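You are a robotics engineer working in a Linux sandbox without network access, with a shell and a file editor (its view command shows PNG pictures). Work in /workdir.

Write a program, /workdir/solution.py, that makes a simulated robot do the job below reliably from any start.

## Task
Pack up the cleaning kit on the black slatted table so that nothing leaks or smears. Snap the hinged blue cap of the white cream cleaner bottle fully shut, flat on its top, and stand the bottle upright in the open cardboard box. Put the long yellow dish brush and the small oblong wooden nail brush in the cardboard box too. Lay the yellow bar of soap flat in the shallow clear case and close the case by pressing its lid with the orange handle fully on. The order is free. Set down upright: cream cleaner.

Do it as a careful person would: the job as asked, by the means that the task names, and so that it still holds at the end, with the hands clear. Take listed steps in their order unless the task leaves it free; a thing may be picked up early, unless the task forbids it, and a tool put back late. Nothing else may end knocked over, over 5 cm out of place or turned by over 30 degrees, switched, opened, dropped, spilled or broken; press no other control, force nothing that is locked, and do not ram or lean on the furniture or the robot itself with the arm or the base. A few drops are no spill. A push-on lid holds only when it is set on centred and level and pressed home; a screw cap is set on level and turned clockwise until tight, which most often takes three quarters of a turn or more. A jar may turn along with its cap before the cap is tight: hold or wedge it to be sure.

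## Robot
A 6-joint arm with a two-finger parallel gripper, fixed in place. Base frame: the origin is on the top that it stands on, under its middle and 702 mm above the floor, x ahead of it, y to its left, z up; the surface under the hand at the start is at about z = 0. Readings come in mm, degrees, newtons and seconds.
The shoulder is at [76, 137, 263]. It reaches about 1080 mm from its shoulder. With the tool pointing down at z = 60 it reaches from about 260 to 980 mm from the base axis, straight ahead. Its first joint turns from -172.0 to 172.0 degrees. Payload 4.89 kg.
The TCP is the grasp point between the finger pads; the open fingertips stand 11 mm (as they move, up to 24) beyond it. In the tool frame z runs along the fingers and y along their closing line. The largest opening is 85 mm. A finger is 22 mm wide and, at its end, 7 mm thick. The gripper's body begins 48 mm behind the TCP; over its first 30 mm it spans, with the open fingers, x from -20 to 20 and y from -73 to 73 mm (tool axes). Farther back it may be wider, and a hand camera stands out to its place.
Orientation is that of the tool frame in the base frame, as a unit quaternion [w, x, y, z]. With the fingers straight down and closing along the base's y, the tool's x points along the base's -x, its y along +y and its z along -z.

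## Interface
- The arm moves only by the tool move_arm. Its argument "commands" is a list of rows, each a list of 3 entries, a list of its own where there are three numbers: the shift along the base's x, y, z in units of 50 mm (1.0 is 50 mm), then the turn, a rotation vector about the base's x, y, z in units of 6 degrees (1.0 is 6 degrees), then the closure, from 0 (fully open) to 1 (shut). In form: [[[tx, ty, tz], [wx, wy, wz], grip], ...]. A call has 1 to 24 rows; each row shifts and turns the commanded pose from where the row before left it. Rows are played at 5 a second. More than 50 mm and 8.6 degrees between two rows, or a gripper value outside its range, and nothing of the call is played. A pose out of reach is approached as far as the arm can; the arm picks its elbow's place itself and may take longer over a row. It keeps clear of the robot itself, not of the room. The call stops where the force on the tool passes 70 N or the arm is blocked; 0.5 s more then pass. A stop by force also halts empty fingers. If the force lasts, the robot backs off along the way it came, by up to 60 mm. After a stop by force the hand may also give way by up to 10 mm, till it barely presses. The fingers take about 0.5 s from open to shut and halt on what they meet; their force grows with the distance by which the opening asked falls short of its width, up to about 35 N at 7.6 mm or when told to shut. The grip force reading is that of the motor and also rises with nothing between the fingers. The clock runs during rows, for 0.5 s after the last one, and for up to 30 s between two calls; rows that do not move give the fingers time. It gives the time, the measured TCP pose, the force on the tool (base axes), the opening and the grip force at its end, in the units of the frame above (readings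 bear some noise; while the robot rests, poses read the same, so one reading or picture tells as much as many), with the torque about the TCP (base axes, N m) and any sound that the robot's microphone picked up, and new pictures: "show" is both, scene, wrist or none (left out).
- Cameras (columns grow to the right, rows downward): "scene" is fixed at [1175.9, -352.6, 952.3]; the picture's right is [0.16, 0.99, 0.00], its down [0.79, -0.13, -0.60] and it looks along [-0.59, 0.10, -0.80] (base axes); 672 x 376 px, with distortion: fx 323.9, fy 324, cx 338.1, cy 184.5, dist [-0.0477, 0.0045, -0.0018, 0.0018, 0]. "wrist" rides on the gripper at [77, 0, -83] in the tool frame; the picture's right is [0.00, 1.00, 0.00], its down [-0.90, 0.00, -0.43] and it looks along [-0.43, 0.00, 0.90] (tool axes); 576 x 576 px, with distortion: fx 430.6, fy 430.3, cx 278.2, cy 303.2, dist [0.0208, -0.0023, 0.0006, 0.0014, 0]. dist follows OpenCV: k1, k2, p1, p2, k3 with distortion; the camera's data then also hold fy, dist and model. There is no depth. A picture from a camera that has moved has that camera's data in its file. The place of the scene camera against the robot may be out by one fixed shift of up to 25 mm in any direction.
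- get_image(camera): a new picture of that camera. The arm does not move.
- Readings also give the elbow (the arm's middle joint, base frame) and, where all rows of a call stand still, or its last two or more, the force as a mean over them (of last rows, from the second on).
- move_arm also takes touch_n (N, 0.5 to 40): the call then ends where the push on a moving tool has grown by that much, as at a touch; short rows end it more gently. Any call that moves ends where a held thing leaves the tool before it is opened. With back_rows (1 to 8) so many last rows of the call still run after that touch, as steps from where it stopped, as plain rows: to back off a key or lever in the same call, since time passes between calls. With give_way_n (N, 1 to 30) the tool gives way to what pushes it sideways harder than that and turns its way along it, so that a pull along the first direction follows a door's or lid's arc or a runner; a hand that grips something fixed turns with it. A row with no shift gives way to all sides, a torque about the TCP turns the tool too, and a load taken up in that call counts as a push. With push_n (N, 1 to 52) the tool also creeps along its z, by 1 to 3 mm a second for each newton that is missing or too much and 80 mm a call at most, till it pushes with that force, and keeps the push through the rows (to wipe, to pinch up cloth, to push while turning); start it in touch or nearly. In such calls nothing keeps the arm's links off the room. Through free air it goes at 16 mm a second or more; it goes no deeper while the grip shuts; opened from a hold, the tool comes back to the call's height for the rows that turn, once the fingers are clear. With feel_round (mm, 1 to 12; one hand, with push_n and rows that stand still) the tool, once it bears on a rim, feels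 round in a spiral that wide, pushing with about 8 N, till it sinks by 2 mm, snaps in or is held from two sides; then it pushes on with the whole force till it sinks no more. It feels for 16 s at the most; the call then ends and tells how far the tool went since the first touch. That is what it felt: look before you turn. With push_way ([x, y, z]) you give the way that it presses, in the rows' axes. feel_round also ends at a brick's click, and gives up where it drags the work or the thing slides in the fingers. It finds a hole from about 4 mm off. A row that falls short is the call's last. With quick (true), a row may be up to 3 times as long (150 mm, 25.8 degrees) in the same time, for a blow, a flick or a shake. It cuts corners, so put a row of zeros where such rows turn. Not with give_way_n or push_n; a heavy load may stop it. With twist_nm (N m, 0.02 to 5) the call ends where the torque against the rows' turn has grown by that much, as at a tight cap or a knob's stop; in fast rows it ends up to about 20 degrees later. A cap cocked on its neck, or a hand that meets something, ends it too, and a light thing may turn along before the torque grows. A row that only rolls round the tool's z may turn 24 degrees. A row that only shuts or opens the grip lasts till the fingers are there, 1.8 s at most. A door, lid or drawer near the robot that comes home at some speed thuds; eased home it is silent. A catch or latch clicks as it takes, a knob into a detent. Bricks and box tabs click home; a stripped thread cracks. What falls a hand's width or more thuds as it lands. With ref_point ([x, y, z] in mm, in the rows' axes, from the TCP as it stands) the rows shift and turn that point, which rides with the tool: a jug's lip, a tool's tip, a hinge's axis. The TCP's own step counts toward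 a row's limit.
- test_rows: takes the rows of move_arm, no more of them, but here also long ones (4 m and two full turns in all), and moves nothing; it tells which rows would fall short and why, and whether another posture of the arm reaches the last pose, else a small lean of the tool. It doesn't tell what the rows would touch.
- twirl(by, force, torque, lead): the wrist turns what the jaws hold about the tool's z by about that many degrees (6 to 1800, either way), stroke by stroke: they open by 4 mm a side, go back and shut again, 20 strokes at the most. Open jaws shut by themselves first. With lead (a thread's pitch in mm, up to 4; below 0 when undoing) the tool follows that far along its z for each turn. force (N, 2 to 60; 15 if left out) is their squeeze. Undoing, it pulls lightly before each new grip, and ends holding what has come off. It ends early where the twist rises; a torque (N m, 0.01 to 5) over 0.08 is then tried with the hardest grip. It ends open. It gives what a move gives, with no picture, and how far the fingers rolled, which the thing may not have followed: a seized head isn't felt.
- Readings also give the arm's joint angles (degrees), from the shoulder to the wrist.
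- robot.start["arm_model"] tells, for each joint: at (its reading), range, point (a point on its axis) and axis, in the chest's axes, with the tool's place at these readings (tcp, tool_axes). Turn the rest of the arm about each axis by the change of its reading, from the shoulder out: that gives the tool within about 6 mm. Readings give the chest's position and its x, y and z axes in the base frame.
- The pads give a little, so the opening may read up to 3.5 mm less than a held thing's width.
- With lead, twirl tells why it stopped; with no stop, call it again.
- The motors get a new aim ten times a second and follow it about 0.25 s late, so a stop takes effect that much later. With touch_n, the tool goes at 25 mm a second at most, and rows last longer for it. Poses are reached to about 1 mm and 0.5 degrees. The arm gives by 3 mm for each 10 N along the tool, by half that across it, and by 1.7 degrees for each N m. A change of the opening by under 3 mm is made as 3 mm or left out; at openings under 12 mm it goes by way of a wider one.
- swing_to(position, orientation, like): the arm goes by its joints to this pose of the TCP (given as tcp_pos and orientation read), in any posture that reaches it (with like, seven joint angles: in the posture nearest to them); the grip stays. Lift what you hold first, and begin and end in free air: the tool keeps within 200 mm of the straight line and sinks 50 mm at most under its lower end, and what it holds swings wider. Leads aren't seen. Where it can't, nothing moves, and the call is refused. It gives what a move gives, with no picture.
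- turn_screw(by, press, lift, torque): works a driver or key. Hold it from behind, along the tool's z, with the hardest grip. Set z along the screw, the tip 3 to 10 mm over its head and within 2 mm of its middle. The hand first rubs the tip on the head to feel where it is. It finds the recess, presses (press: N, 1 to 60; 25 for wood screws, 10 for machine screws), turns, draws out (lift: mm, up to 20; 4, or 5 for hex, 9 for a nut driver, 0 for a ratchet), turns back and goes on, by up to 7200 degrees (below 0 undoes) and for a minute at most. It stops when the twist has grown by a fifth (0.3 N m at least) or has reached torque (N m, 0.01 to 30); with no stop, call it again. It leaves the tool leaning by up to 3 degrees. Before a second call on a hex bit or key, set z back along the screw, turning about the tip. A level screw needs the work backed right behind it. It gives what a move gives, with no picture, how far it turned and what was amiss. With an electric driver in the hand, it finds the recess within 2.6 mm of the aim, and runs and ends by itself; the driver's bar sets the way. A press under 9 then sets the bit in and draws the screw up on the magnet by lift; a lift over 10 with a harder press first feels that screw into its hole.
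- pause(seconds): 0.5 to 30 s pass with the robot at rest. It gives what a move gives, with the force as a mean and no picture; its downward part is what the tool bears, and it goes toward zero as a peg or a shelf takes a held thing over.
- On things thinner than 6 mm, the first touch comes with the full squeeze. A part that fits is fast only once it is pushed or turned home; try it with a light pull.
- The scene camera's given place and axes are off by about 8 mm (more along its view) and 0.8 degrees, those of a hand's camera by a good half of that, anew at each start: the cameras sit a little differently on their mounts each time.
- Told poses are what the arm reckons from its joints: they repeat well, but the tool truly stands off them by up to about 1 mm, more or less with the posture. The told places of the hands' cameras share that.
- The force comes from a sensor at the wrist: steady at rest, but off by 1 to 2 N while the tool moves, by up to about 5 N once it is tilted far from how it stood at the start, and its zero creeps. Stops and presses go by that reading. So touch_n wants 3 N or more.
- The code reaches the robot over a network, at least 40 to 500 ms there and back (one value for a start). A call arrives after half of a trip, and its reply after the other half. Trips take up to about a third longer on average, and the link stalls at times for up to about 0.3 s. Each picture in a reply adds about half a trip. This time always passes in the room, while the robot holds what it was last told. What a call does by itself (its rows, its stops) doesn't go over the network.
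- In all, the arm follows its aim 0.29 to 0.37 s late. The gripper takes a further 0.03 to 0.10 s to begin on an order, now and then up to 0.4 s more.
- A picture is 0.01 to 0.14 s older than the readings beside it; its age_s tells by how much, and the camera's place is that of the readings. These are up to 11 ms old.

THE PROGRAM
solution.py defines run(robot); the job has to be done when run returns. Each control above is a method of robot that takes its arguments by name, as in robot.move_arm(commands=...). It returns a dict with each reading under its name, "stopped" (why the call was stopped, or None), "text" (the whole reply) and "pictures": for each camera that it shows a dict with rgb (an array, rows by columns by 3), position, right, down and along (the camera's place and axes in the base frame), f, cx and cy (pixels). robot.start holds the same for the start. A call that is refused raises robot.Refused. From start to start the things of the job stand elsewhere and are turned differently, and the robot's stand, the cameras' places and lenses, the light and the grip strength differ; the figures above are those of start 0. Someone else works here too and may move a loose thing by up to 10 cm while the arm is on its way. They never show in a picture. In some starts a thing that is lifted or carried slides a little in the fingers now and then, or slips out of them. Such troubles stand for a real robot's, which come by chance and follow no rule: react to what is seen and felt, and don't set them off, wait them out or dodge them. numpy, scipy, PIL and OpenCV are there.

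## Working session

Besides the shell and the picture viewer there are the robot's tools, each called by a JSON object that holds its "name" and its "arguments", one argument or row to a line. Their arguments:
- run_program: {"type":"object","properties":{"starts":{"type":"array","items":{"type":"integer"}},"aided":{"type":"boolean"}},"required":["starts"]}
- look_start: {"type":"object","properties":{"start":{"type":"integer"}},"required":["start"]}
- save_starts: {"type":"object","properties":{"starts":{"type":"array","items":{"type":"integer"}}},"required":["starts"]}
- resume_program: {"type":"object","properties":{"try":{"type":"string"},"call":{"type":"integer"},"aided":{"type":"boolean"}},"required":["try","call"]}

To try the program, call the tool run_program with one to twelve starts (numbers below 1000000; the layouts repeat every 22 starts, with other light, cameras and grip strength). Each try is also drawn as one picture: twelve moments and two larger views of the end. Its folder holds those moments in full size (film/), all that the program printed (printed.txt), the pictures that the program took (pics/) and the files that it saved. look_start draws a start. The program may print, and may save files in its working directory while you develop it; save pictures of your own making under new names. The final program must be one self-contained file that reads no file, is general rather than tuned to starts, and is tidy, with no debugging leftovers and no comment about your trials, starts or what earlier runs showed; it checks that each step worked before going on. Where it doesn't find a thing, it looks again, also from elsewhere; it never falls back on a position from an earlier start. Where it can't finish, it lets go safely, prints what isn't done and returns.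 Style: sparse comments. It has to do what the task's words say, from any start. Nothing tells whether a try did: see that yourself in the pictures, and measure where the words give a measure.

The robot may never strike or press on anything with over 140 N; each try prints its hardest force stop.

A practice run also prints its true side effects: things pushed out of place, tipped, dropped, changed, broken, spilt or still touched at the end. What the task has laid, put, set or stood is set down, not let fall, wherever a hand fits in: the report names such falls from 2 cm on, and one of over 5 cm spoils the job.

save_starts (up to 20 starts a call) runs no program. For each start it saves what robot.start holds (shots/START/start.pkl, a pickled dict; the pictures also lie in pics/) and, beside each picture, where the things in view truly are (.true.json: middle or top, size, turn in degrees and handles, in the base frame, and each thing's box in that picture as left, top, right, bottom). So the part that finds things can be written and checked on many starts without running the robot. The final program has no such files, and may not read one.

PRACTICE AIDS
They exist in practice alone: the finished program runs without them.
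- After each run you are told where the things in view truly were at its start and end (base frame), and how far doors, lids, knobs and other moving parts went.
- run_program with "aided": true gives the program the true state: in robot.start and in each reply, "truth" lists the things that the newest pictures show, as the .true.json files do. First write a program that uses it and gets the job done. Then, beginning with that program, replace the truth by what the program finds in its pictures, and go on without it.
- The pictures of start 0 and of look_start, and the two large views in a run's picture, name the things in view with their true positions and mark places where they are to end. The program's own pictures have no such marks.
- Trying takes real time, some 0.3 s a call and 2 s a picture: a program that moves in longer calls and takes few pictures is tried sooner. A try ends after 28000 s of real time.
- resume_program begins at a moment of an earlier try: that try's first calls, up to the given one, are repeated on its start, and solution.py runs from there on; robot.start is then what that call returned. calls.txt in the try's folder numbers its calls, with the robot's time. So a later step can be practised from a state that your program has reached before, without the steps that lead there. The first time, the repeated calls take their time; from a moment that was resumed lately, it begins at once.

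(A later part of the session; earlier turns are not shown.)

```bash
cd /workdir/w; cat p3.py
```

```text
# ---------------------------------------------------------------- the things

BOX_INSIDE, BOX_OUTSIDE, BOX_FLOOR, BOX_TOP = (301, 181), (350, 230), 6.0, 130.0
CASE_SIZE, CASE_CORNER, CASE_FLOOR, CASE_TOP = (265, 155), 28.0, 4.0, 34.0
BOTTLE_SIZE, CAP_TOP, HINGE, FLIP_THICKNESS = (80, 46), 207.0, 19.5, 8.6
BAR, LID_TILT, PIVOT_ON_TABLE, PIVOT_ON_CASE = 26.2, 4.0, 14.0, 43.0
# level of the outline, its length, width, share of its rectangle and narrowest part that counts
LOOSE = {"soap": (15, 88, 58, 0.88, 26), "nail brush": (27, 97, 38, 0.92, 12), "dish brush": (20, 248, 45, 0.55, 7)}


@dataclass
class Spot:
    """Where a thing is; `swing` is the angle of the cap's flip lid or of the lid's handle."""
    x: float
    y: float
    yaw: float
    z: float = 0.0
    pitch: float = 0.0
    roll: float = 0.0
    swing: float = 0.0
    score: float = 0.0

    @staticmethod
    def of(point, axes, swing=0.0):
        yaw = bearing(axes[:, 0])
        rest = turned(-yaw) @ axes
        return Spot(point[0], point[1], yaw, point[2], bearing([rest[0, 0], -rest[2, 0]]), bearing([rest[1, 1], -rest[1, 2]]), swing)

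    @property
    def point(self):
        return np.array([self.x, self.y, self.z])

    @property
    def axes(self):
        return turned(self.yaw, self.pitch, self.roll)

    @property
    def tilt(self):
        return math.degrees(math.acos(np.clip(self.axes[2, 2], -1, 1)))

    def placed(self, points):
        return np.asarray(points, float) @ self.axes.T + self.point

    def local(self, points):
        return (np.asarray(points, float) - self.point) @ self.axes

    def nudged(self, frame, x=0.0, y=0.0, z=0.0, yaw=0.0, pitch=0.0, roll=0.0, swing=0.0):
        """The spot, shifted along and turned about the axes of another."""
        axes = frame.axes
        turn = axes @ turned(yaw, pitch, roll) @ axes.T
        return Spot.of(frame.point + axes @ [x, y, z] + turn @ (self.point - frame.point), turn @ self.axes, self.swing + swing)


def ring(a, b, z, squareness=2.0):
    t = np.linspace(0, 2 * np.pi, 24, endpoint=False)
    x, y = (np.sign(v) * np.abs(v) ** (2 / squareness) for v in (np.cos(t), np.sin(t)))
    return np.column_stack([a * x, b * y, np.full(len(t), z)])


def tube(*joints):
    """Convex pieces along a chain of balls [x, y, z, radius]."""
    ball = np.array([p for p in itertools.product((-1, 0, 1), repeat=3) if any(p)], float)
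    ball /= np.linalg.norm(ball, axis=1, keepdims=True)
    return [np.vstack([ball * a[3] + a[:3], ball * b[3] + b[:3]]) for a, b in zip(joints, joints[1:])]


def cuboid(size, bottom, top):
    return np.array([[x * size[0] / 2, y * size[1] / 2, z] for x in (-1, 1) for y in (-1, 1) for z in (bottom, top)])


# The bottle's yaw points from its hinge across the cap, the dish brush's to its head.
# The lid's origin lies between the pivots of its handle, whose bar is on the -y side.
SHAPES = {
    "soap": ("yellow", [np.vstack([ring(39, 22, 1, 3), ring(43, 28, 10, 3.5), ring(43, 28, 20, 3.5), ring(39, 22, 29, 3)])]),
    "nail brush": ("wood", [np.vstack([ring(47, 18, 21, 6), ring(47, 18, 31, 6), ring(44, 15, 34, 6)])]),
    "dish brush": ("yellow", tube([-115, 0, 6, 12], [-50, 0, 13, 12.5], [20, 0, 28, 8.5], [88, 0, 33, 10])
                   + [np.vstack([ring(20.5, 20.5, 23), ring(20.5, 20.5, 34)]) + [97, 0, 0]]),
    "bottle": ("blue", [np.vstack([ring(20, 20, 188), ring(20, 20, CAP_TOP - 1)])]),
    "body": ("white", [np.vstack([ring(22, 39, 5, 2.5), ring(23, 40, 100, 2.5), ring(22, 35, 150, 2.5), ring(20, 21, 186)])]),
    "box": ("brown", [np.vstack([cuboid((312, 192), 0, BOX_TOP), cuboid((344, 186), 45, 45), cuboid((304, 224), 45, 45)])]),
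    "lid": ("orange", tube(*[[x, y, 0, 4.8] for x, y in zip((-90, -79, -66, -42, 42, 66, 79, 90), (0, 0, -19, -BAR, -BAR, -19, 0, 0))])
            + [cuboid((8, 18), -5, 5) + [x, 0, 0] for x in (-93.5, 93.5)]),
}
# pitches and rolls in which a fallen thing may lie, by kind
ATTITUDES = {"soap": [[(0, 0), (25, 0), (0, 30)], [(0, 75)]],
             "nail brush": [[(pitch, roll) for pitch in (0, -30, 30)] for roll in (0, 90, 180)],
             "dish brush": [[(pitch, roll) for pitch in (0, -20, 20, -40, 40)] for roll in (0, 90, 180, 270)],
             "bottle": [[(tilt, 0) for tilt in (0, 30, 60, 90)], [(0, tilt) for tilt in (30, 60, 90)]],
             "lid": [[(pitch, 0) for pitch in (0, -8, 8)]]}
FLIP_LID = np.vstack([ring(20, 20, 0), ring(20, 20, FLIP_THICKNESS)]) + [HINGE, 0, 0]


def parts_of(name, spot):
    """The convex parts of the thing that have its colour."""
    parts = SHAPES[name][1]
    if name == "bottle":
        parts = parts + [FLIP_LID @ turned(0, -spot.swing).T + [-HINGE, 0, CAP_TOP]]
    axes = spot.axes @ turned(0, 0, -spot.swing * (name == "lid"))
    return [part @ axes.T + spot.point for part in parts]


def solids_of(name, spot):
    """The convex parts of the thing that hide what lies behind them."""
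    if name == "lid":
        return [spot.placed(cuboid((278, 174), -14, 5))]
    if name == "box":
        return [spot.placed(np.vstack([cuboid(size, 0, BOX_TOP + 2), cuboid(np.multiply(size, flap), 45, 45) + side * flare]) + side * middle)
                for side in (-1, 1) for size, flap, middle, flare in
                (((12, 196), (2, 1), np.array([154, 0, 0]), np.array([12, 0, 0])), ((316, 12), (1, 2), np.array([0, 94, 0]), np.array([0, 12, 0])))]
    if name == "case":
        return []
    return parts_of(name, spot) + (parts_of("body", spot) if name == "bottle" else [])


# ---------------------------------------------------------------- finding them

def level_grid(centre, reach, z, step):
    x, y = np.meshgrid(*[c + np.arange(-reach, reach + 0.01, step) for c in centre[:2]])
    return np.dstack([x, y, np.full(x.shape, z)])


def fuse(views, layers, grid):
    """The mean over the views on a grid, and how many of them see each cell."""
    total = count = 0
    for view, layer in zip(views, layers):
        values, seen = view.sample(*layer, grid)
        total, count = total + values * seen, count + seen
    return total / np.maximum(count, 1), count


def colour_map(views, colour, grid, hidden=()):
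    return fuse(views, [(v.mask(colour), v.beside(hidden)) for v in views], grid)


def blobs(mask, grid, least):
    """Each patch as a spot whose yaw points to its wider end, with its length, width and share of its rectangle."""
    step = grid[0, 1, 0] - grid[0, 0, 0]
    count, labels, stats, _ = cv2.connectedComponentsWithStats(mask.astype(np.uint8))
    for k in np.flatnonzero(stats[1:, cv2.CC_STAT_AREA] * step ** 2 > least) + 1:
        points = grid[labels == k]
        yaw = bearing(np.linalg.eigh(np.cov(points[:, :2].T))[1][:, 1])
        local = points @ turned(yaw)
        low, high = np.percentile(local, [0.2, 99.8], axis=0)
        length, width = (high - low + step)[:2]
        if (local[:, 0] < low[0] + 40).sum() > (local[:, 0] > high[0] - 40).sum():
            facing = yaw + 180
        else:
            facing = yaw
        x, y, _ = turned(yaw) @ (low + high) / 2
        yield Spot(x, y, wrap(facing)), length, width, len(points) * step ** 2 / (length * width)


def agreement(name, views, spot, hidden=()):
    """The colour's share inside the thing's silhouettes less its share just outside them."""
    hit = area = halo = rim = 0
    for view in views:
        free, mask = view.beside(hidden), view.mask(SHAPES[name][0])
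        shape = view.silhouette(parts_of(name, spot))
        around = (cv2.dilate(shape, disc(17)) - cv2.dilate(shape, disc(7))) & free
        hit, area = hit + np.count_nonzero(shape & free & mask), area + np.count_nonzero(shape & free)
        halo, rim = halo + np.count_nonzero(around & mask), rim + np.count_nonzero(around)
    return hit / area - halo / max(rim, 1) if area > 150 else 0.0


def coverage(names, views, hidden=()):
    """A function of a spot: the pixels of the right colour less those of a wrong one within the shapes' silhouettes."""
    layers = {name: [cv2.GaussianBlur((2.0 * v.mask(SHAPES[name][0]).astype(np.float32) - 1) * v.beside(hidden), (0, 0), 1.5)
                     * (0.4 if name == "body" else 1.0) for v in views] for name in names}

    def covered(spot):
        total = 0.0
        for name in names:
            parts = parts_of(name, spot)
            for view, layer in zip(views, layers[name]):
                shape = view.silhouette(parts)
                total += cv2.mean(layer, shape)[0] * cv2.countNonZero(shape)
        return total

    return covered


def fit_shape(name, views, guesses, hidden=(), frame=None, also=(), **free):
    """Moves the best of the guesses until its silhouettes cover the colour; `free` gives the ways and first steps."""
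    covered = coverage((name, *also), views, hidden)
    best, steps = max(guesses, key=covered), np.vstack([np.zeros(len(free)), np.diag(list(free.values()))])
    frame = frame or Spot(best.x, best.y, best.yaw, best.z)
    for scale in (1.0, -0.3):
        found = minimize(lambda p: -covered(best.nudged(frame, **dict(zip(free, p)))), steps[0], method="Nelder-Mead",
                         options=dict(initial_simplex=steps * scale, xatol=0.08, fatol=np.inf, maxfev=400)).x
        best = best.nudged(frame, **dict(zip(free, found)))
    return replace(best, score=agreement(name, views, best, hidden))


def best_of(spots, least):
    return max((s for s in spots if s.score > least), key=lambda s: s.score, default=None)


def find_loose(name, views, centre, reach, hidden=(), floor=0.0):
    level, length, width, fill, thinnest = LOOSE[name]
    step = 1.0 if reach < 300 else 2.0
    grid = level_grid(centre, reach, floor + level, step)
    mask = (colour_map(views, SHAPES[name][0], grid, hidden)[0] > 0.45).astype(np.uint8)
    mask = cv2.morphologyEx(mask, cv2.MORPH_CLOSE, disc(6 / step))
    if name == "dish brush":
        mask &= 1 - cv2.dilate(cv2.morphologyEx(mask, cv2.MORPH_OPEN, disc(53 / step)), disc(12 / step))
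    mask = cv2.morphologyEx(mask, cv2.MORPH_OPEN, disc(thinnest / step))
    return best_of([replace(s, z=floor, score=1 - 2 * abs(long / length - 1) - abs(wide / width - 1) - abs(share - fill))
                    for s, long, wide, share in blobs(mask, grid, 1200)], 0.2)


def find_box(views, centre, reach, hidden=()):
    grid = level_grid(centre, reach, BOX_TOP - 2, 4.0)
    mask = (colour_map(views, "brown", grid, hidden)[0] > 0.6).astype(np.uint8)
    patches = [s for s, *_ in blobs(cv2.morphologyEx(mask, cv2.MORPH_CLOSE, disc(13)), grid, 15000)]
    return best_of([fit_shape("box", views, [replace(s, yaw=s.yaw + d) for d in range(0, 180, 15)], hidden, x=15, y=15, yaw=6)
                    for s in patches], 0.55)


def find_bottle(views, centre, reach, floor=0.0):
    grid = level_grid(centre, reach, floor + CAP_TOP - 4, 2.0)
    share, count = colour_map(views, "blue", grid)
    votes = cv2.GaussianBlur(((2 * share - 1) * count).astype(np.float32), (0, 0), 5)
    peaks = (votes == cv2.dilate(votes, disc(11))) & (votes > 0.1)
    found = []
    for x, y, _ in grid[peaks][np.argsort(-votes[peaks])][:3]:
        gaping = [Spot(x, y, yaw, floor, swing=swing) for yaw in range(0, 360, 20) for swing in (60, 110, 145)]
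        found.append(fit_shape("bottle", views, gaping, x=4, y=4, yaw=12, swing=15))
        found.append(fit_shape("bottle", views, [Spot(x, y, 0, floor)], x=4, y=4))
    found = [s for s in found if s.score > 0.55 and (s.swing == 0 or 30 < s.swing < 160)]
    best = max(found, key=coverage(["bottle"], views), default=None)
    if best and best.swing == 0:
        body = fit_shape("body", views, [replace(best, yaw=yaw) for yaw in range(0, 180, 10)], parts_of("bottle", best), yaw=5)
        best.yaw = body.yaw
    return best


def find_lid(views, centre, reach, z=PIVOT_ON_TABLE, roll=-LID_TILT):
    grid = level_grid(centre, reach, z, 2.0)
    mask = cv2.dilate((colour_map(views, "orange", grid)[0] > 0.3).astype(np.uint8), disc(5))
    found = []
    for patch, length, *_ in blobs(mask, grid, 1500):
        if 130 < length < 250:
            guesses = [Spot(*(patch.point + heading(yaw + 90) * 11 + heading(yaw) * along)[:2], yaw, z, roll=roll)
                       for yaw in (patch.yaw, patch.yaw + 180) for along in range(-40, 41, 8)]
            found.append(fit_shape("lid", views, guesses, x=3, y=3, yaw=2))
    return best_of(found, 0.55)


def find_fallen(name, views, centre, reach, hidden=()):
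    """The thing in any attitude: its shape is tried wherever the views agree on its colour."""
    grids = np.array([level_grid(centre, reach, z, 4.0) for z in range(8, 220, 8)])
    share, count = colour_map(views, SHAPES[name][0], grids.reshape(-1, *grids.shape[2:]), hidden)
    votes = np.where((share > 0.6) & (count > 1), share ** 4, 0).reshape(grids.shape[:3])
    labels, count = ndimage.label(votes > 0, np.ones((3, 3, 3)))
    weights = np.bincount(labels.ravel(), votes.ravel(), count + 1)
    middle = np.vstack(parts_of(name, Spot(0, 0, 0))).mean(0)
    also, found = ("body",) * (name == "bottle"), []
    free = dict(x=8, y=5, z=8, yaw=8, pitch=8, **{"swing" if name == "lid" else "roll": 12})
    for k in [k for k in np.argsort(-weights)[:3] if weights[k] > max(8, 0.1 * weights.max())]:
        seed = np.average(grids[labels == k], 0, votes[labels == k] ** 3)
        for attitudes in ATTITUDES[name]:
            frames = [turned(yaw, pitch, roll) for yaw in range(0, 360, 12) for pitch, roll in attitudes]
            guesses = [Spot.of(seed - axes @ middle, axes) for axes in frames]
            found.append(fit_shape(name, views, guesses, hidden, Spot.of(seed, max(guesses, key=coverage((name, *also), views, hidden)).axes), also, **free))
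    return max((s for s in found if s.score > 0.35), key=coverage((name, *also), views, hidden), default=None)


def case_rim():
    """Points round the case's rim and their inward normals."""
    a, b = CASE_SIZE[0] / 2 - CASE_CORNER, CASE_SIZE[1] / 2 - CASE_CORNER
    quarter = [(x, b, 90) for x in np.arange(1.0, a, 2)] + [(a, y, 0) for y in np.arange(1.0, b, 2)]
    quarter += [(a, b, t) for t in np.arange(5, 90, 10)]
    points = np.array([[x, y, CASE_TOP] + (CASE_CORNER - 0.2) * heading(t) for x, y, t in quarter])
    normals = -np.array([heading(t) for _, _, t in quarter])
    signs = [(x, y, 1) for x in (-1, 1) for y in (-1, 1)]
    return np.vstack([points * s for s in signs]), np.vstack([normals * s for s in signs])


def faint_lines(view, hidden):
    """The blue channel's fine detail, and where it is free of glare and of the gaps between the slats."""
    red, _, blue = cv2.split(view.balanced(0.6))
    detail = blue - cv2.GaussianBlur(cv2.morphologyEx(blue, cv2.MORPH_OPEN, disc(13)), (0, 0), 8)
    bright = (cv2.morphologyEx(red, cv2.MORPH_TOPHAT, disc(13)) > 50) & (red > 0.92 * blue)
    bright |= red > 135
    bright = cv2.dilate(cv2.morphologyEx(bright.astype(np.uint8), cv2.MORPH_OPEN, np.ones((2, 2))), disc(5))
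    return np.clip(detail, -30, 70), view.beside(hidden) & (1 - bright)


def rough_case(views, layers, centre, reach):
    step = 1.4
    grid = level_grid(centre, reach, CASE_TOP, step)
    detail, count = fuse(views, layers, grid)
    detail = np.where(count > 0, cv2.GaussianBlur(detail.astype(np.float32), (0, 0), 0.6), np.nan).astype(np.float32)
    middle, best = (len(grid) - 1) / 2, Spot(0, 0, 0, score=-1)
    for yaw in np.arange(0, 180, 2.0):
        spin = cv2.getRotationMatrix2D((middle, middle), yaw, 1)
        image, score = cv2.warpAffine(detail, spin, detail.shape, borderValue=np.nan), 0
        for axis, side in itertools.product((0, 1), (-1, 1)):
            edge = np.nan_to_num(np.clip((image - np.roll(image, -2 * side, 1 - axis)) / 10, -1, 1))
            edge = cv2.blur(edge, (1, 9) if axis == 0 else (9, 1))
            span = int((CASE_SIZE[1 - axis] - 2 * CASE_CORNER) / step)
            edge = cv2.blur(cv2.dilate(edge, np.ones((1, 3) if axis == 0 else (3, 1))), (1, span) if axis == 0 else (span, 1))
            score = score + np.roll(edge, -side * round((CASE_SIZE[axis] / 2 - 0.7) / step), 1 - axis)
        _, top, _, cell = cv2.minMaxLoc(score)
        if top > best.score:
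            x, y, _ = grid[0, 0] + step * (middle + turned(yaw) @ [cell[0] - middle, cell[1] - middle, 0])
            best = Spot(x, y, yaw, score=top)
    return best


def find_case(views, centre, reach, hidden=(), guess=None):
    """The clear case shows as little more than a thin bright line along its rim."""
    layers = [faint_lines(v, hidden) for v in views]
    points, normals = case_rim()

    def contrast(pose, outside, inside):
        grid = Spot(*pose).placed([points - outside * normals, points + inside * normals])
        values, seen = map(np.array, zip(*[v.sample(*layer, grid) for v, layer in zip(views, layers)]))
        seen = seen.all(1)
        rise = np.tanh((values[:, 1] - values[:, 0]) / (10 * outside ** -0.7 + 6)) * seen
        return rise.sum(0) / np.maximum(seen.sum(0), 1), seen.any(0)

    rough = guess or rough_case(views, layers, centre, reach)
    pose = max(([rough.x + x, rough.y + y, rough.yaw + t] for x in (-2, 0, 2) for y in (-2, 0, 2) for t in (-1, 0, 1)),
               key=lambda p: contrast(p, 3.0, 1.2)[0].sum())
    for spans in ((3.0, 1.2), (0.9, 0.9)):
        pose = minimize(lambda p: -contrast(p, *spans)[0].sum(), pose, method="Nelder-Mead", options=dict(
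            initial_simplex=np.vstack([pose, pose + np.diag([0.8, 0.8, 0.4])]), xatol=0.05, fatol=np.inf)).x
    line, seen = contrast(pose, 2.5, 1.1)
    sides = [line[seen & (normals[:, k] * s > 0.7)] for k in (0, 1) for s in (-1, 1)]
    sides = sorted(side.sum() / max(len(side), 25) for side in sides)
    return best_of([Spot(*pose, score=(sides[0] + sides[1]) / 2)], 0.25)
```

```bash
cd /workdir/w; cat p4.py
```

```text
# ---------------------------------------------------------------- planning

def ball_grid(xs, ys, zs, radius):
    return np.array([[*p, radius] for p in itertools.product(xs, ys, zs)], float)


BALLS = {
    "soap": ball_grid((-29, 0, 29), (-14, 14), (15,), 15),
    "nail brush": ball_grid((-31, -10, 10, 31), (0,), (18,), 19),
    "dish brush": np.vstack([ball_grid(range(-114, 80, 16), (0,), (13,), 13), [[99, 0, 24, 26]]]),
    "bottle": ball_grid((0,), (-18, 0, 18), (20, 55, 90, 125), 23),
    "lid": ball_grid(range(-125, 126, 25), range(-75, 76, 25), (-13,), 14),
}
GRIP_WIDTH = {"soap": 57, "nail brush": 36, "dish brush": 24, "bottle": 40, "lid": 10}
OPENING = {"soap": 85, "nail brush": 62, "dish brush": 50, "bottle": 75, "lid": 26}
TARGET = {"soap": "case", "nail brush": "box", "dish brush": "box", "bottle": "box", "lid": "case"}
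RISE = {"case": 60.0, "box": 160.0}
HOVER, RELEASE = 95.0, 12.0


def walls(spot, inside, outside, top):
    (a, b), (c, d) = inside, outside
    return [block(spot.placed([s * x, s * y, 0]), spot.yaw, size, -50, top) for s in (-1, 1)
            for x, y, size in (((a + c) / 4, 0, ((c - a) / 2, d)), (0, (b + d) / 4, (c, (d - b) / 2)))]


def blocks_of(name, spot):
    if name == "box":
        return walls(spot, BOX_INSIDE, BOX_OUTSIDE, BOX_TOP)
    if name == "case":
        return walls(spot, (228, 120), CASE_SIZE, CASE_TOP)
    if name == "lid":
        return [block(spot.point, spot.yaw, (276, 172), -50, spot.z + 7)]
    pieces = {"soap": [(0, 87, 57, 30)], "nail brush": [(0, 95, 36, 34)],
              "dish brush": [(-85, 80, 26, 22), (15, 120, 22, 38), (99, 52, 52, 39)],
              "bottle": [(0, 46, 80, 170), (0, 46, 56, 217)] + [(-32, 60, 44, 252)] * int(spot.swing > 20)}[name]
    return [block(spot.placed([x, 0, 0]), spot.yaw, size, -50, spot.z + top) for x, *size, top in pieces]


class Hold:
    """How the tool stands in the frame of the thing that it holds."""

    def __init__(self, name, spot, pose):
        self.name = name
        self.axes = spot.axes.T @ tool_axes(pose)
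        self.point = spot.local(pose[:3])

    def poses(self, points, frames):
        return poses_from(points + frames @ self.point, frames @ self.axes)

    def pose(self, spot):
        return self.poses(spot.point, spot.axes[None])[0]

    def spot(self, pose):
        axes = tool_axes(pose) @ self.axes.T
        x, y, z = pose[:3] - axes @ self.point
        yaw, pitch, roll = Rotation.from_matrix(axes).as_euler("ZYX", degrees=True)
        return Spot(x, y, yaw, z, pitch, roll)

    def balls(self):
        balls = BALLS[self.name]
        return np.column_stack([(balls[:, :3] - self.point) @ self.axes, balls[:, 3]])


def room_above(poses, balls, blocks, heights):
    return np.min([clearances(shifted(poses, [0, 0, h]), balls, blocks, 20.0) for h in heights], (0, 2))


def grasps(name, spot):
    """Tool poses that take the thing, each with what speaks against it."""
    alongs = {"dish brush": (-35, -60, -85, -10), "lid": (0, -24, 24), "nail brush": (0, -18, 18)}.get(name, (0,))
    for along, lean, flip in itertools.product(alongs, (0, -10, 10, -20, 20, -30), (0, 180)):
        if name == "bottle":
            middle, turn = [0, 0, 203], flip
        elif name == "lid":
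            middle, turn = [along, -BAR, 14 + 11 * abs(math.sin(math.radians(lean)))], flip
        else:
            middle, turn = [along, 0, 21.5 + 10 * abs(math.sin(math.radians(lean)))], flip
        axes = spot.axes @ turned(turn, lean) @ DOWN
        cost = abs(lean) * 0.12 + abs(along - alongs[0]) * (0.1 if name == "lid" else 0.04)
        yield poses_from([spot.placed(middle) - 6 * axes[:, 2]], axes[None])[0], cost


def in_box(box, along, across, yaw):
    """A spot on the box's floor; `along` and `across` count toward the robot."""
    x, y, _ = box.placed([*(np.sign(box.local(SHOULDER)[:2]) * [along, across]), 0])
    return Spot(x, y, box.yaw + yaw, BOX_FLOOR)


def choices(*ranges):
    return np.array(list(itertools.product(*ranges)), float)


def places(name, known, blocks):
    """Where the thing may end: points, frames and their worth."""
    if name == "lid":
        target, z, options = known["case"], PIVOT_ON_CASE, choices((0,), (0,), (0, 180), (0,))
    elif name == "soap":
        target, z, options = known["case"], CASE_FLOOR, choices(range(-60, 61, 15), (0,), range(0, 360, 30), (0,))
    elif name == "bottle":
        target, z, options = known["box"], BOX_FLOOR, choices(range(-108, 109, 12), range(-54, 55, 6), range(0, 360, 30), (0,))
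    else:
        target, z = known["box"], BOX_FLOOR
        along, turn = (range(-20, 21, 10), 5) if name == "dish brush" else (range(-96, 97, 16), 15)
        options = choices(along, range(-54, 55, 6), [t + d * turn for t in (0, 180) for d in range(-3, 4)], (0, -14, 14))
    points = target.placed(np.column_stack([options[:, :2], z + 0.2 * np.abs(options[:, 3])]))
    frames = Rotation.from_euler("ZX", options[:, 2:] + [target.yaw, 0], degrees=True).as_matrix()
    if name == "lid":
        return points, frames, np.zeros(len(points))
    balls = points[:, None] + BALLS[name][:, :3] @ frames.transpose(0, 2, 1), BALLS[name][:, 3]
    room = gaps(*balls, blocks, 20.0).min(1)
    worth = np.minimum(room, 18 if name == "bottle" else 13) - 0.2 * np.abs(options[:, 3])
    if name == "soap":
        worth -= 0.03 * np.abs(options[:, 0]) + 0.02 * np.abs(wrap(options[:, 2], 180))
    if name.endswith("brush") and known["bottle"].z == 0:
        worth += gaps(*balls, blocks_of("bottle", in_box(target, 92, 48, 90)), 14.0).min(1)
    if name == "dish brush" and known["nail brush"].z == 0:
        worth += 0.5 * gaps(*balls, blocks_of("nail brush", in_box(target, -20, 14, 0)), 32.0).min(1)
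    order = [k for k in np.argsort(-worth) if room[k] > 3][:2500]
    return points[order], frames[order], worth[order]


def best_place(hold, options, blocks, start):
    """The tool's best pose for setting the held thing down, and its worth."""
    points, frames, worth = options
    if not len(points):
        return None, -np.inf
    poses = hold.poses(points, frames)
    room = posture(shifted(poses, [0, 0, RISE[TARGET[hold.name]]]))["slack"] + 3
    near = room > 3
    if near.any():
        hand = hand_balls(GRIP_WIDTH[hold.name] + RELEASE)
        room[near] = np.minimum(room[near], room_above(poses[near], hand, blocks, (0, 45, 90)))
    worth = np.where(room > 3, worth + 1.5 * np.minimum(room, 15) - 0.006 * np.abs(poses[:, 3] - start[3]), -np.inf)
    return poses[worth.argmax()] if np.isfinite(worth.max()) else None, worth.max()


def plan_grasp(name, known, blocks):
    """The grasp with the most room both where the thing lies and where it goes."""
    options = places(name, known, blocks)
    opened = hand_balls(OPENING[name])
    ranked = []
    for pose, cost in grasps(name, known[name]):
        room = room_above(pose, opened, blocks, (0, 30, 60, HOVER))[0]
        if room > 2:
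            ranked.append((1.5 * min(room, 15) - cost, pose))
    best, best_worth = None, -np.inf
    for worth, pose in sorted(ranked, key=lambda r: -r[0]):
        if worth + options[2].max(initial=-np.inf) + 22 > best_worth:
            worth += best_place(Hold(name, known[name], pose), options, blocks, pose)[1]
            if worth > best_worth:
                best, best_worth = pose, worth
    return best
```

```bash
cd /workdir/w; cat p5.py; cat dev.py; cat off.py lg.py t_plan.py
```

```text
# ---------------------------------------------------------------- the job

# bearing and distance of the place looked at, the camera's distance from it, the tool's yaw and pitch
SURVEY = [(-62, 440, 590, -150, 22), (-47, 790, 600, -90, 18), (-25, 920, 620, -30, 5), (-3, 880, 640, 0, 5),
          (0, 520, 600, 60, 22), (-18, 500, 520, 110, 15), (-16, 470, 470, 40, 25), (-16, 470, 470, -50, 0),
          (-25, 520, 470, -140, 25)]
WIDER_SURVEY = [(-85, 450, 560, -120, 15), (-65, 720, 560, -65, 15), (-40, 1020, 640, -40, -5), (-15, 1080, 640, -15, -10),
                (15, 850, 600, 15, 10), (30, 480, 560, 30, 22), (-5, 330, 560, 80, 25), (-33, 650, 620, 20, 22)]
TABLE_MIDDLE, TABLE_REACH = (600.0, -220.0), 640.0
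THINGS = ("box", "bottle", "lid", "soap", "dish brush", "nail brush", "case")
# height of what is looked at, and the camera's distance from it
CLOSE_LOOK = {"box": (100, 400), "bottle": (207, 240), "lid": (14, 330), "case": (34, 330),
              "soap": (15, 390), "dish brush": (20, 390), "nail brush": (25, 390)}


def view_pose(point, distance, yaw, pitch):
    axes, tilt = tool_axes([0, 0, 0, yaw, pitch, 0]), math.radians(CAMERA_TILT)
    return make_pose(point - axes @ (CAMERA_AT + distance * np.array([-math.sin(tilt), 0, math.cos(tilt)])), yaw, pitch)


class Job:
    def __init__(self, robot):
        self.arm, self.eye = Arm(robot), Eye()
        self.known = {}
        self.hold = None
        self.origin = None
        self.cap_shut = False

    # ---- getting about and looking

    def blocks(self, *without):
        without += (self.hold.name,) if self.hold else ()
        return STAND + [b for name, spot in self.known.items() if name not in without for b in blocks_of(name, spot)]

    def hidden(self, *without):
        return [part for name, spot in self.known.items() if name not in without for part in solids_of(name, spot)]

    def balls(self):
        hand = hand_balls(self.arm.opening)
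        return np.vstack([hand, self.hold.balls()]) if self.hold else hand

    def picture(self):
        if self.hold:
            self.known[self.hold.name] = self.hold.spot(self.arm.pose)
        return self.eye.take(self.arm.reply)

    def glance(self):
        self.arm.play([np.zeros(6)], show="wrist")
        return self.picture()

    def go(self, pose, lowest=None):
        """Travels to the pose and takes a picture there."""
        if lowest is None:
            lowest = 70 + self.hold.point[2] + 14 * (self.hold.name == "lid") if self.hold else 200
        way, room = route(self.arm.pose, pose, self.balls(), self.blocks(), lowest)
        if room < 0:
            raise Setback("there is no free way")
        self.arm.move(*way, speed=32.0 if self.hold else 47.0, rest=1, show="wrist")
        return self.picture()

    def look(self, point, distance, yaw=None, pitch=25.0, lowest=None):
        """A picture of the point, from as near the wanted side and slope as the arm can get."""
        yaw = self.arm.pose[3] if yaw is None else yaw
        back = -heading(bearing(np.subtract(point, SHOULDER)))
        options = choices((0, 40, 80, 160), (0, 50, 120), range(-180, 180, 30), sorted({pitch, 25, 15, 5, -5, -15, -25}))
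        poses = np.array([view_pose(point + back * b, distance + d, yaw + t, p) for b, d, t, p in options])
        room = clearances(poses, self.balls(), self.blocks()).min(1)
        cost = 0.5 * options[:, 0] + 0.15 * options[:, 1] + np.abs(options[:, 3] - pitch) + 0.5 * np.maximum(60 - room, 0)
        cost += 0.07 * np.abs(options[:, 2]) + 0.03 * np.abs(poses[:, 3] - self.arm.pose[3])
        cost[(room < 15) | (posture(poses)["slack"] < 6)] = np.inf
        if not np.isfinite(cost.min()):
            raise Setback("that place cannot be looked at")
        return self.go(poses[cost.argmin()], lowest)

    def search(self, name, views, centre, reach):
        hidden = self.hidden(name)
        floor = self.known[name].z if name in self.known else 0.0
        if name == "box":
            return find_box(views, centre, reach, hidden)
        if name == "bottle":
            return find_bottle(views, centre, reach, floor)
        if name == "lid":
            return find_lid(views, centre, reach)
        if name == "case":
            return find_case(views, centre, reach, hidden)
        return find_loose(name, views, centre, reach, hidden if name == "nail brush" else self.hidden(name, "box"))

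    def survey(self, stations):
        if not self.hold:
            self.arm.set_opening(85)
        views = [self.look(radius * heading(angle), distance, yaw, pitch, lowest=330)
                 for angle, radius, distance, yaw, pitch in stations]
        return views

    def take_stock(self):
        views = self.survey(SURVEY)
        self.eye.balance()
        self.eye.calibrate()
        for more in ((), WIDER_SURVEY):
            if len(self.known) < len(THINGS):
                views += self.survey(more)
                for name in THINGS:
                    spot = self.known.get(name) or self.search(name, views, TABLE_MIDDLE, TABLE_REACH)
                    if spot:
                        self.known[name] = spot

    def find(self, name):
        """Where the thing is now, from a close look; if it is gone, from wider and wider ones."""
        if not self.hold:
            self.arm.set_opening(85)
        height, distance = CLOSE_LOOK[name]
        misses = 0 if name in self.known else 2
        for _ in range(8):
            if misses < 2:
                point = self.known[name].point * [1, 1, 0] + height * UP
                view = self.look(point, distance + 190 * misses, self.arm.pose[3] + 80 * misses)
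                spot = self.search(name, [view], point, 290 + 120 * misses)
            elif misses < 4:
                spot = self.search(name, self.survey((SURVEY, WIDER_SURVEY)[misses - 2]), TABLE_MIDDLE, TABLE_REACH)
            else:
                break
            if spot:
                self.known[name] = spot
                if misses == 0 and apart(spot.point, point) < 30:
                    return spot
            misses = 0 if spot else misses + 1
        raise Setback(f"the {name} was not found")

    def confirm(self, name, view, within=7.0):
        """Checks that the thing is still where it was."""
        spot = self.known[name]
        now = fit_shape(name, [view], [spot], self.hidden(name, "box", "lid"), x=3, y=3, yaw=3)
        if now.score < 0.4 or apart(now.point, spot.point) > within or abs(now.yaw - spot.yaw) > 12 and name != "bottle":
            raise Setback(f"the {name} is not where it was")
        return now

    # ---- taking and putting

    def pick(self, name):
        arm = self.arm
        if TARGET[name] not in self.known:
            self.find(TARGET[name])
        spot = self.find(name)
        pose = plan_grasp(name, self.known, self.blocks(name, *("case", "soap") * (name == "lid")))
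        if pose is None:
            raise Setback(f"there is no room to move the {name}")
        arm.set_opening(OPENING[name])
        self.confirm(name, self.go(shifted(pose, HOVER * UP)))
        if arm.feel(shifted(pose, 14 * UP), force=4.0, speed=5.0):
            raise Setback(f"the fingers met something above the {name}")
        arm.settle(shifted(pose, 14 * UP))
        self.confirm(name, self.glance(), 9.0)
        touched = arm.feel(shifted(pose, -5 * UP * (name == "lid")))
        if touched and arm.point[2] > pose[2] + 4:
            raise Setback(f"the fingers landed on the {name}")
        if touched:
            arm.move(shifted(arm.pose, 1.3 * UP), rest=1)
        arm.set_opening(0)
        if not 0.55 * GRIP_WIDTH[name] < arm.opening < GRIP_WIDTH[name] + 6:
            raise Setback(f"the grip on the {name} is {arm.opening:.0f} mm wide")
        self.hold, self.origin = Hold(name, spot, arm.pose), arm.pose
        self.glance()
        arm.move(shifted(arm.pose, 60 * UP), speed=14.0)

    def target_moved(self, view):
        name = self.hold.name
        if TARGET[name] == "box":
            box = self.known["box"]
            now = fit_shape("box", [view], [box], self.hidden("box"), x=6, y=6)
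            return now.score < 0.5 or apart(now.point, box.point) > 9
        return False

    def bring(self):
        """Carries what is held to above its place and returns the tool's pose there."""
        name = self.hold.name
        for _ in range(3):
            blocks = self.blocks(*("case", "soap") * (name == "lid"))
            pose, _ = best_place(self.hold, places(name, self.known, blocks), blocks, self.arm.pose)
            if pose is None:
                raise Setback(f"there is no room for the {name}")
            if not self.target_moved(self.go(shifted(pose, RISE[TARGET[name]] * UP))):
                return pose
            self.find(TARGET[name])
        raise Setback(f"the {TARGET[name]} does not stay in its place")

    def lower(self, pose, force=4.0):
        """Lowers what is held until it bears; returns how far above the pose that was."""
        if not self.arm.feel(shifted(pose, 16 * UP), force=force + 1, speed=5.0):
            if not self.arm.feel(shifted(pose, -14 * UP), force=force):
                raise Setback("nothing bears the " + self.hold.name)
        return self.arm.point[2] - pose[2]

    def let_go(self, rise):
        name = self.hold.name
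        self.known[name] = replace(self.hold.spot(self.arm.pose), pitch=0.0, roll=0.0)
        self.hold = None
        self.arm.set_opening(self.arm.opening + RELEASE + 2)
        self.arm.move(shifted(self.arm.pose, 30 * UP), speed=8.0)
        self.arm.move(drawn_in(shifted(self.arm.pose, (rise - 30) * UP)), speed=25.0, rest=1, show="wrist")
        return self.picture()

    def pack(self, name):
        self.find(TARGET[name])
        self.pick(name)
        pose = self.bring()
        high = self.lower(pose)
        if high > (45 if name.endswith("brush") else 16):
            self.arm.move(shifted(pose, RISE[TARGET[name]] * UP), speed=14.0)
            raise Setback(f"the {name} came to bear {high:.0f} mm too high")
        self.let_go(RISE[TARGET[name]] if name != "bottle" else HOVER)
        self.known[name].z = BOX_FLOOR if TARGET[name] == "box" else CASE_FLOOR

    # ---- the cap

    def shut_cap(self):
        arm = self.arm
        spot = self.find("bottle")
        hinge, ahead = spot.placed([-HINGE, 0, CAP_TOP]), heading(spot.yaw)

        def behind(swing):
            c, s, _ = heading(swing)
            return hinge + ahead * (34 * c - FLIP_THICKNESS * s - 7) + UP * (34 * s + FLIP_THICKNESS * c + 24)

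        above = hinge + 24 * ahead + 42 * UP
        if spot.swing > 0:
            first = min(max(spot.swing, 50), 110)
            points = [behind(first) - ahead * (15 + max(spot.swing - 110, 0) * 0.7)]
            points += [behind(swing) for swing in np.linspace(first, 12, 9)] + [above]
        else:
            above = spot.placed([0, 0, CAP_TOP + 42])
            points = [above + 10 * UP, above]
        ways = [np.array([make_pose(points[0] + 60 * UP, spot.yaw + turn, lean)] * (len(points) + 1))
                for lean in (0, -10, 10, -20, 20) for turn in (-90, 90)]
        for way in ways:
            way[1:, :3] = points
        ways = [w for w in ways if clearances(w, hand_balls(0), self.blocks("bottle")).min() > 5 and posture(w)["slack"].min() > 5]
        if not ways:
            raise Setback("the cap is out of reach")
        way = min(ways, key=lambda w: 30 * abs(w[0, 4]) + abs(w[0, 3] - arm.pose[3]))
        arm.set_opening(0)
        self.confirm("bottle", self.go(way[0]), 4.0)
        if arm.feel(way[1], speed=4.0):
            raise Setback("the fingers met something beside the cap")
        self.confirm("bottle", self.glance(), 4.0)
        arm.move(*way[2:], speed=5.0, rest=1)
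        spot.swing = 0.0
        if not arm.feel(shifted(way[-1], -16 * UP), speed=1.0):
            raise Setback("the cap was not under the fingers")
        heard, sank = arm.press(55.0)
        height = arm.point[2] - spot.z - fingertip(0) - CAP_TOP
        arm.move(shifted(arm.pose, 60 * UP), speed=14.0)
        if not (heard or sank > 1.5 or height < FLIP_THICKNESS) or self.find("bottle").swing > 0:
            raise Setback("the cap did not snap shut")
        self.cap_shut = True

    # ---- the lid

    def close_case(self):
        arm = self.arm
        self.eye.calibrate()
        self.find("case")
        self.pick("lid")
        pose = self.bring()
        arm.move(shifted(pose, 20 * UP), speed=10.0, rest=1)
        arm.settle(shifted(pose, 20 * UP))
        self.glance()
        if not arm.feel(shifted(pose, -10 * UP), speed=1.0):
            raise Setback("nothing bears the lid")
        heard, sank = arm.press(55.0)
        self.let_go(HOVER)
        if not heard:
            raise Setback("the lid did not snap on")

    def recover(self):
        if self.hold and self.arm.opening > 4:
            self.go(shifted(self.origin, HOVER * UP))
            self.lower(self.origin)
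            self.let_go(HOVER)
        self.hold = None
        self.arm.set_opening(min(self.arm.opening + RELEASE, 85))
        self.arm.move(drawn_in(at_height(self.arm.pose, max(self.arm.pose[2], 300))), speed=25.0)


def run(robot):
    job = Job(robot)
    job.take_stock()
    steps = [("dish brush", lambda: job.pack("dish brush")), ("nail brush", lambda: job.pack("nail brush")),
             ("cap", job.shut_cap), ("bottle", lambda: job.pack("bottle")), ("soap", lambda: job.pack("soap")),
             ("lid", job.close_case)]
    for name, step in steps:
        for _ in range(3):
            try:
                step()
                break
            except Setback as setback:
                print(f"{name}: {setback}")
                job.recover()
    job.recover()


# ================= development hooks
import pickle, time as _time
np.set_printoptions(precision=1, suppress=True, linewidth=200)
_T, _LOG, _OUT = {}, [], open('dev.txt', 'w')
_N = {'soap': 'bar of soap', 'bottle': 'cream cleaner', 'box': 'dispatch carton', 'case': 'clear case', 'lid': 'clear case lid'}
def _p(*a): print(*a, file=_OUT, flush=True)
def _s(s): return 'None' if s is None else '(%.1f %.1f %.1f y%.1f p%.1f r%.1f sw%.0f s%.2f)' % (s.x, s.y, s.z, s.yaw, s.pitch, s.roll, s.swing, s.score)
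def _t(n):
    t = _T.get(_N.get(n, n))
    if not t: return ''
    return 'T%s y%s t%s' % (t['centre'], t.get('yaw'), t.get('tilt')) + (' piv%s h%s' % (_T['case handle']['pivot'], _T['case handle']['now']) if n == 'lid' and 'case handle' in _T else '')
_calls = [0]
_read = Arm.read
def _r(self, reply):
    _read(self, reply); _calls[0] += 1
    for t in reply.get('truth') or []:
        if 'centre' in t:
            o = _T.get(t['name'])
            if o and t['name'] in list(_N.values()) + ['nail brush', 'dish brush'] and np.linalg.norm(np.subtract(o['centre'], t['centre'])) > 3 and not (_J and _J[0].hold and _N.get(_J[0].hold.name, _J[0].hold.name) == t['name']):
                _p('      moved', t['name'], o['centre'], '->', t['centre'], o.get('yaw'), t.get('yaw'), 'tcp', self.point)
            _T[t['name']] = t
    heard = [l for l in reply['text'].split('\n') if l.startswith('heard')]
    if heard or (reply['stopped'] and 'changed' not in reply['stopped']): _p('      #%d' % (_calls[0] - 1), heard, reply['stopped'], self.point, 'open', self.opening)
Arm.read = _r
_J = []
def _wrap(cls, name, fmt):
    f = getattr(cls, name)
    def g(self, *a, **k):
        if cls is Job and not _J: _J.append(self)
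        try: r = f(self, *a, **k)
        except Setback as e:
            _p('  !! #%d' % (_calls[0] - 1), name, [x for x in a if isinstance(x, str)], e); raise
        m = fmt(self, r, *a)
        if m: _p('#%d t%.0f' % (_calls[0] - 1, (self.arm if cls is Job else self).reply['time_s']), name, m)
        return r
    setattr(cls, name, g)
_wrap(Job, 'take_stock', lambda s, r: str(s.eye.mount) + ' ' + ' '.join(n + _s(v) for n, v in s.known.items()))
_wrap(Job, 'search', lambda s, r, n, v, *a: len(v) < 3 and '%s %s %s' % (n, _s(r), _t(n)))
_wrap(Job, 'confirm', lambda s, r, n, *a: '%s d=%s dyaw %.1f s%.2f' % (n, s.known[n].local(r.point)[:2], r.yaw - s.known[n].yaw, r.score))
_wrap(Job, 'pick', lambda s, r, n: '%s open %.1f pose %s hold %s' % (n, s.arm.opening, s.origin, s.hold.point))
_wrap(Job, 'bring', lambda s, r: '%s' % r)
_wrap(Job, 'target_moved', lambda s, r, v: '%s held %s %s' % (r, _s(s.known[s.hold.name]), _t(s.hold.name)))
_wrap(Job, 'lower', lambda s, r, *a: '%.1f' % r)
_wrap(Job, 'let_go', lambda s, r, *a: ' '.join('%s %s %s' % (n, _s(s.known[n]), _t(n)) for n in s.known if apart(s.known[n].point, s.arm.point) < 100 and n not in ('box', 'case')))
_wrap(Arm, 'press', lambda s, r, *a: '%s z %.1f' % (r, s.point[2]))
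_pic = Job.picture
def _picture(self):
    v = _pic(self); r = dict(self.arm.reply); c = dict(r['pictures']['wrist']); c['rgb'] = cv2.imencode('.png', c['rgb'])[1]
    r['pictures'] = {'wrist': c}; r.pop('wrist', None)
    r.update(call=_calls[0] - 1, T=dict(_T), known={n: dict(vars(s)) for n, s in self.known.items()}, held=self.hold and self.hold.name, mount=self.eye.mount.copy(), gain=self.eye.gain.copy())
    _LOG.append(r); return v
Job.picture = _picture
_run = run
def run(robot):
    t = _time.process_time()
    try: _run(robot)
    finally:
        pickle.dump(_LOG, open('log.pkl', 'wb')); _p('cpu %.0f pictures %d' % (_time.process_time() - t, len(_LOG)))
import importlib.util, sys, glob, os, numpy as np, cv2, lg
src=''.join(open('/workdir/w/p%d.py'%k).read() for k in range(1,6))
import types
S=types.ModuleType('S'); sys.modules['S']=S; exec(compile(src,'S','exec'),S.__dict__)
N={'soap':'bar of soap','bottle':'cream cleaner','box':'dispatch carton','case':'clear case','lid':'clear case lid'}
def view(r):
    e=S.Eye(); e.mount=r['mount']; e.gain=r['gain']; return S.View(r,e)
def known(r): return {n:S.Spot(**{k:v for k,v in d.items() if k!='width'}) for n,d in r['known'].items()}
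def truth(r,n): return r['T'].get(N.get(n,n))
def dirs(pat): return [os.path.basename(os.path.dirname(p)) for p in sorted(glob.glob('/workdir/runs/%s/log.pkl'%pat))]
np.set_printoptions(precision=1,suppress=True,linewidth=200)
import pickle, cv2, numpy as np, sys
def load(d):
    L = pickle.load(open(f'/workdir/runs/{d}/log.pkl','rb'))
    for r in L:
        r['pictures']['wrist']['rgb'] = cv2.imdecode(r['pictures']['wrist']['rgb'], 1)
    return L
def sheet(ims, out, cols=3, size=480):
    ims=[cv2.resize(i,(size,size),interpolation=cv2.INTER_AREA) for i in ims]
    while len(ims)%cols: ims.append(np.zeros_like(ims[0]))
    cv2.imwrite(out, np.vstack([np.hstack(ims[k:k+cols]) for k in range(0,len(ims),cols)])[...,::-1])
if __name__=='__main__':
    L=load(sys.argv[1]); a,b=int(sys.argv[2]),int(sys.argv[3]); ims=[]
    for r in L:
        if a<=r['call']<=b:
            im=r['pictures']['wrist']['rgb'].copy(); cv2.putText(im,'#%d'%r['call'],(5,25),0,0.8,(0,255,0),2); ims.append(im)
    sheet(ims,'/workdir/w/sheet.png',int(sys.argv[4]) if len(sys.argv)>4 else 3, int(sys.argv[5]) if len(sys.argv)>5 else 480)
for f in ('p1','p2','p3','p4'): exec(open(f+'.py').read())
import json,glob,time,sys; from mont import mont
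np.set_printoptions(precision=0,suppress=True,linewidth=200)
def layout(i):
    T={}
    for f in glob.glob(f'/workdir/shots/{i}/pics/*scene.true.json'):
        j=json.load(open(f)); j=j if isinstance(j,list) else j['things']
        for t in j:
            if 'centre' in t and t['name'] not in T: T[t['name']]=t
    S=lambda n:Spot(*T[n]['centre'][:2],T[n]['yaw'])
    K={'box':S('dispatch carton'),'case':S('clear case'),'soap':S('bar of soap'),'nail brush':S('nail brush'),'dish brush':S('dish brush'),'bottle':S('cream cleaner')}
    K['bottle'].yaw=bearing(np.subtract(T['cream cleaner']['centre'],T['cream cleaner flip lid']['pivot'])); K['bottle'].swing=110
    t=(i%5)/4; K['lid']=Spot(567+140*t,-579-72*t,-45+180*(i//2%2),14,roll=-4)
    return K
def blocks(K,skip): return STAND+[b for n,s in K.items() if n not in skip for b in blocks_of(n,s)]
if __name__=='__main__':
  ims=[]
  for i in map(int,sys.argv[1:]):
    K=layout(i); t=time.time(); print('layout',i)
    for n in ('dish brush','nail brush','bottle','soap','lid'):
        B=blocks(K,[n]+(['case','soap'] if n=='lid' else [])); g=plan_grasp(n,K,B)
        if g is None: print('  NO PLAN',n); continue
        h=Hold(n,K[n],g); p,w=best_place(h,places(n,K,B),B,g); s=h.spot(p); tg=K['case' if n in('soap','lid') else 'box']
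        way,room=route(shifted(g,[0,0,60]),shifted(p,[0,0,RISE[TARGET[n]]]),np.vstack([hand_balls(GRIP_WIDTH[n]),h.balls()]),blocks(K,[n]),0)
        if 'brush' in n or i in (11,13,14,19): print('  %-10s'%n,'along %4.0f lean %4.0f'%(h.point[0],g[4]),'room %3.0f %3.0f'%(room_above(g,hand_balls(GRIP_WIDTH[n]+26),B,(0,30,60,90))[0],room_above(p,hand_balls(GRIP_WIDTH[n]+12),B,(0,40,80))[0]),'thing %3.0f'%clearances(p,h.balls(),B).min(),'at',tg.local(s.point)[:2],round(wrap(s.yaw-tg.yaw)),round(s.roll),'turn',round(p[3]-g[3]),'route %3.0f z %3.0f'%(room,max(q[2] for q in way)))
        K[n]=s
```

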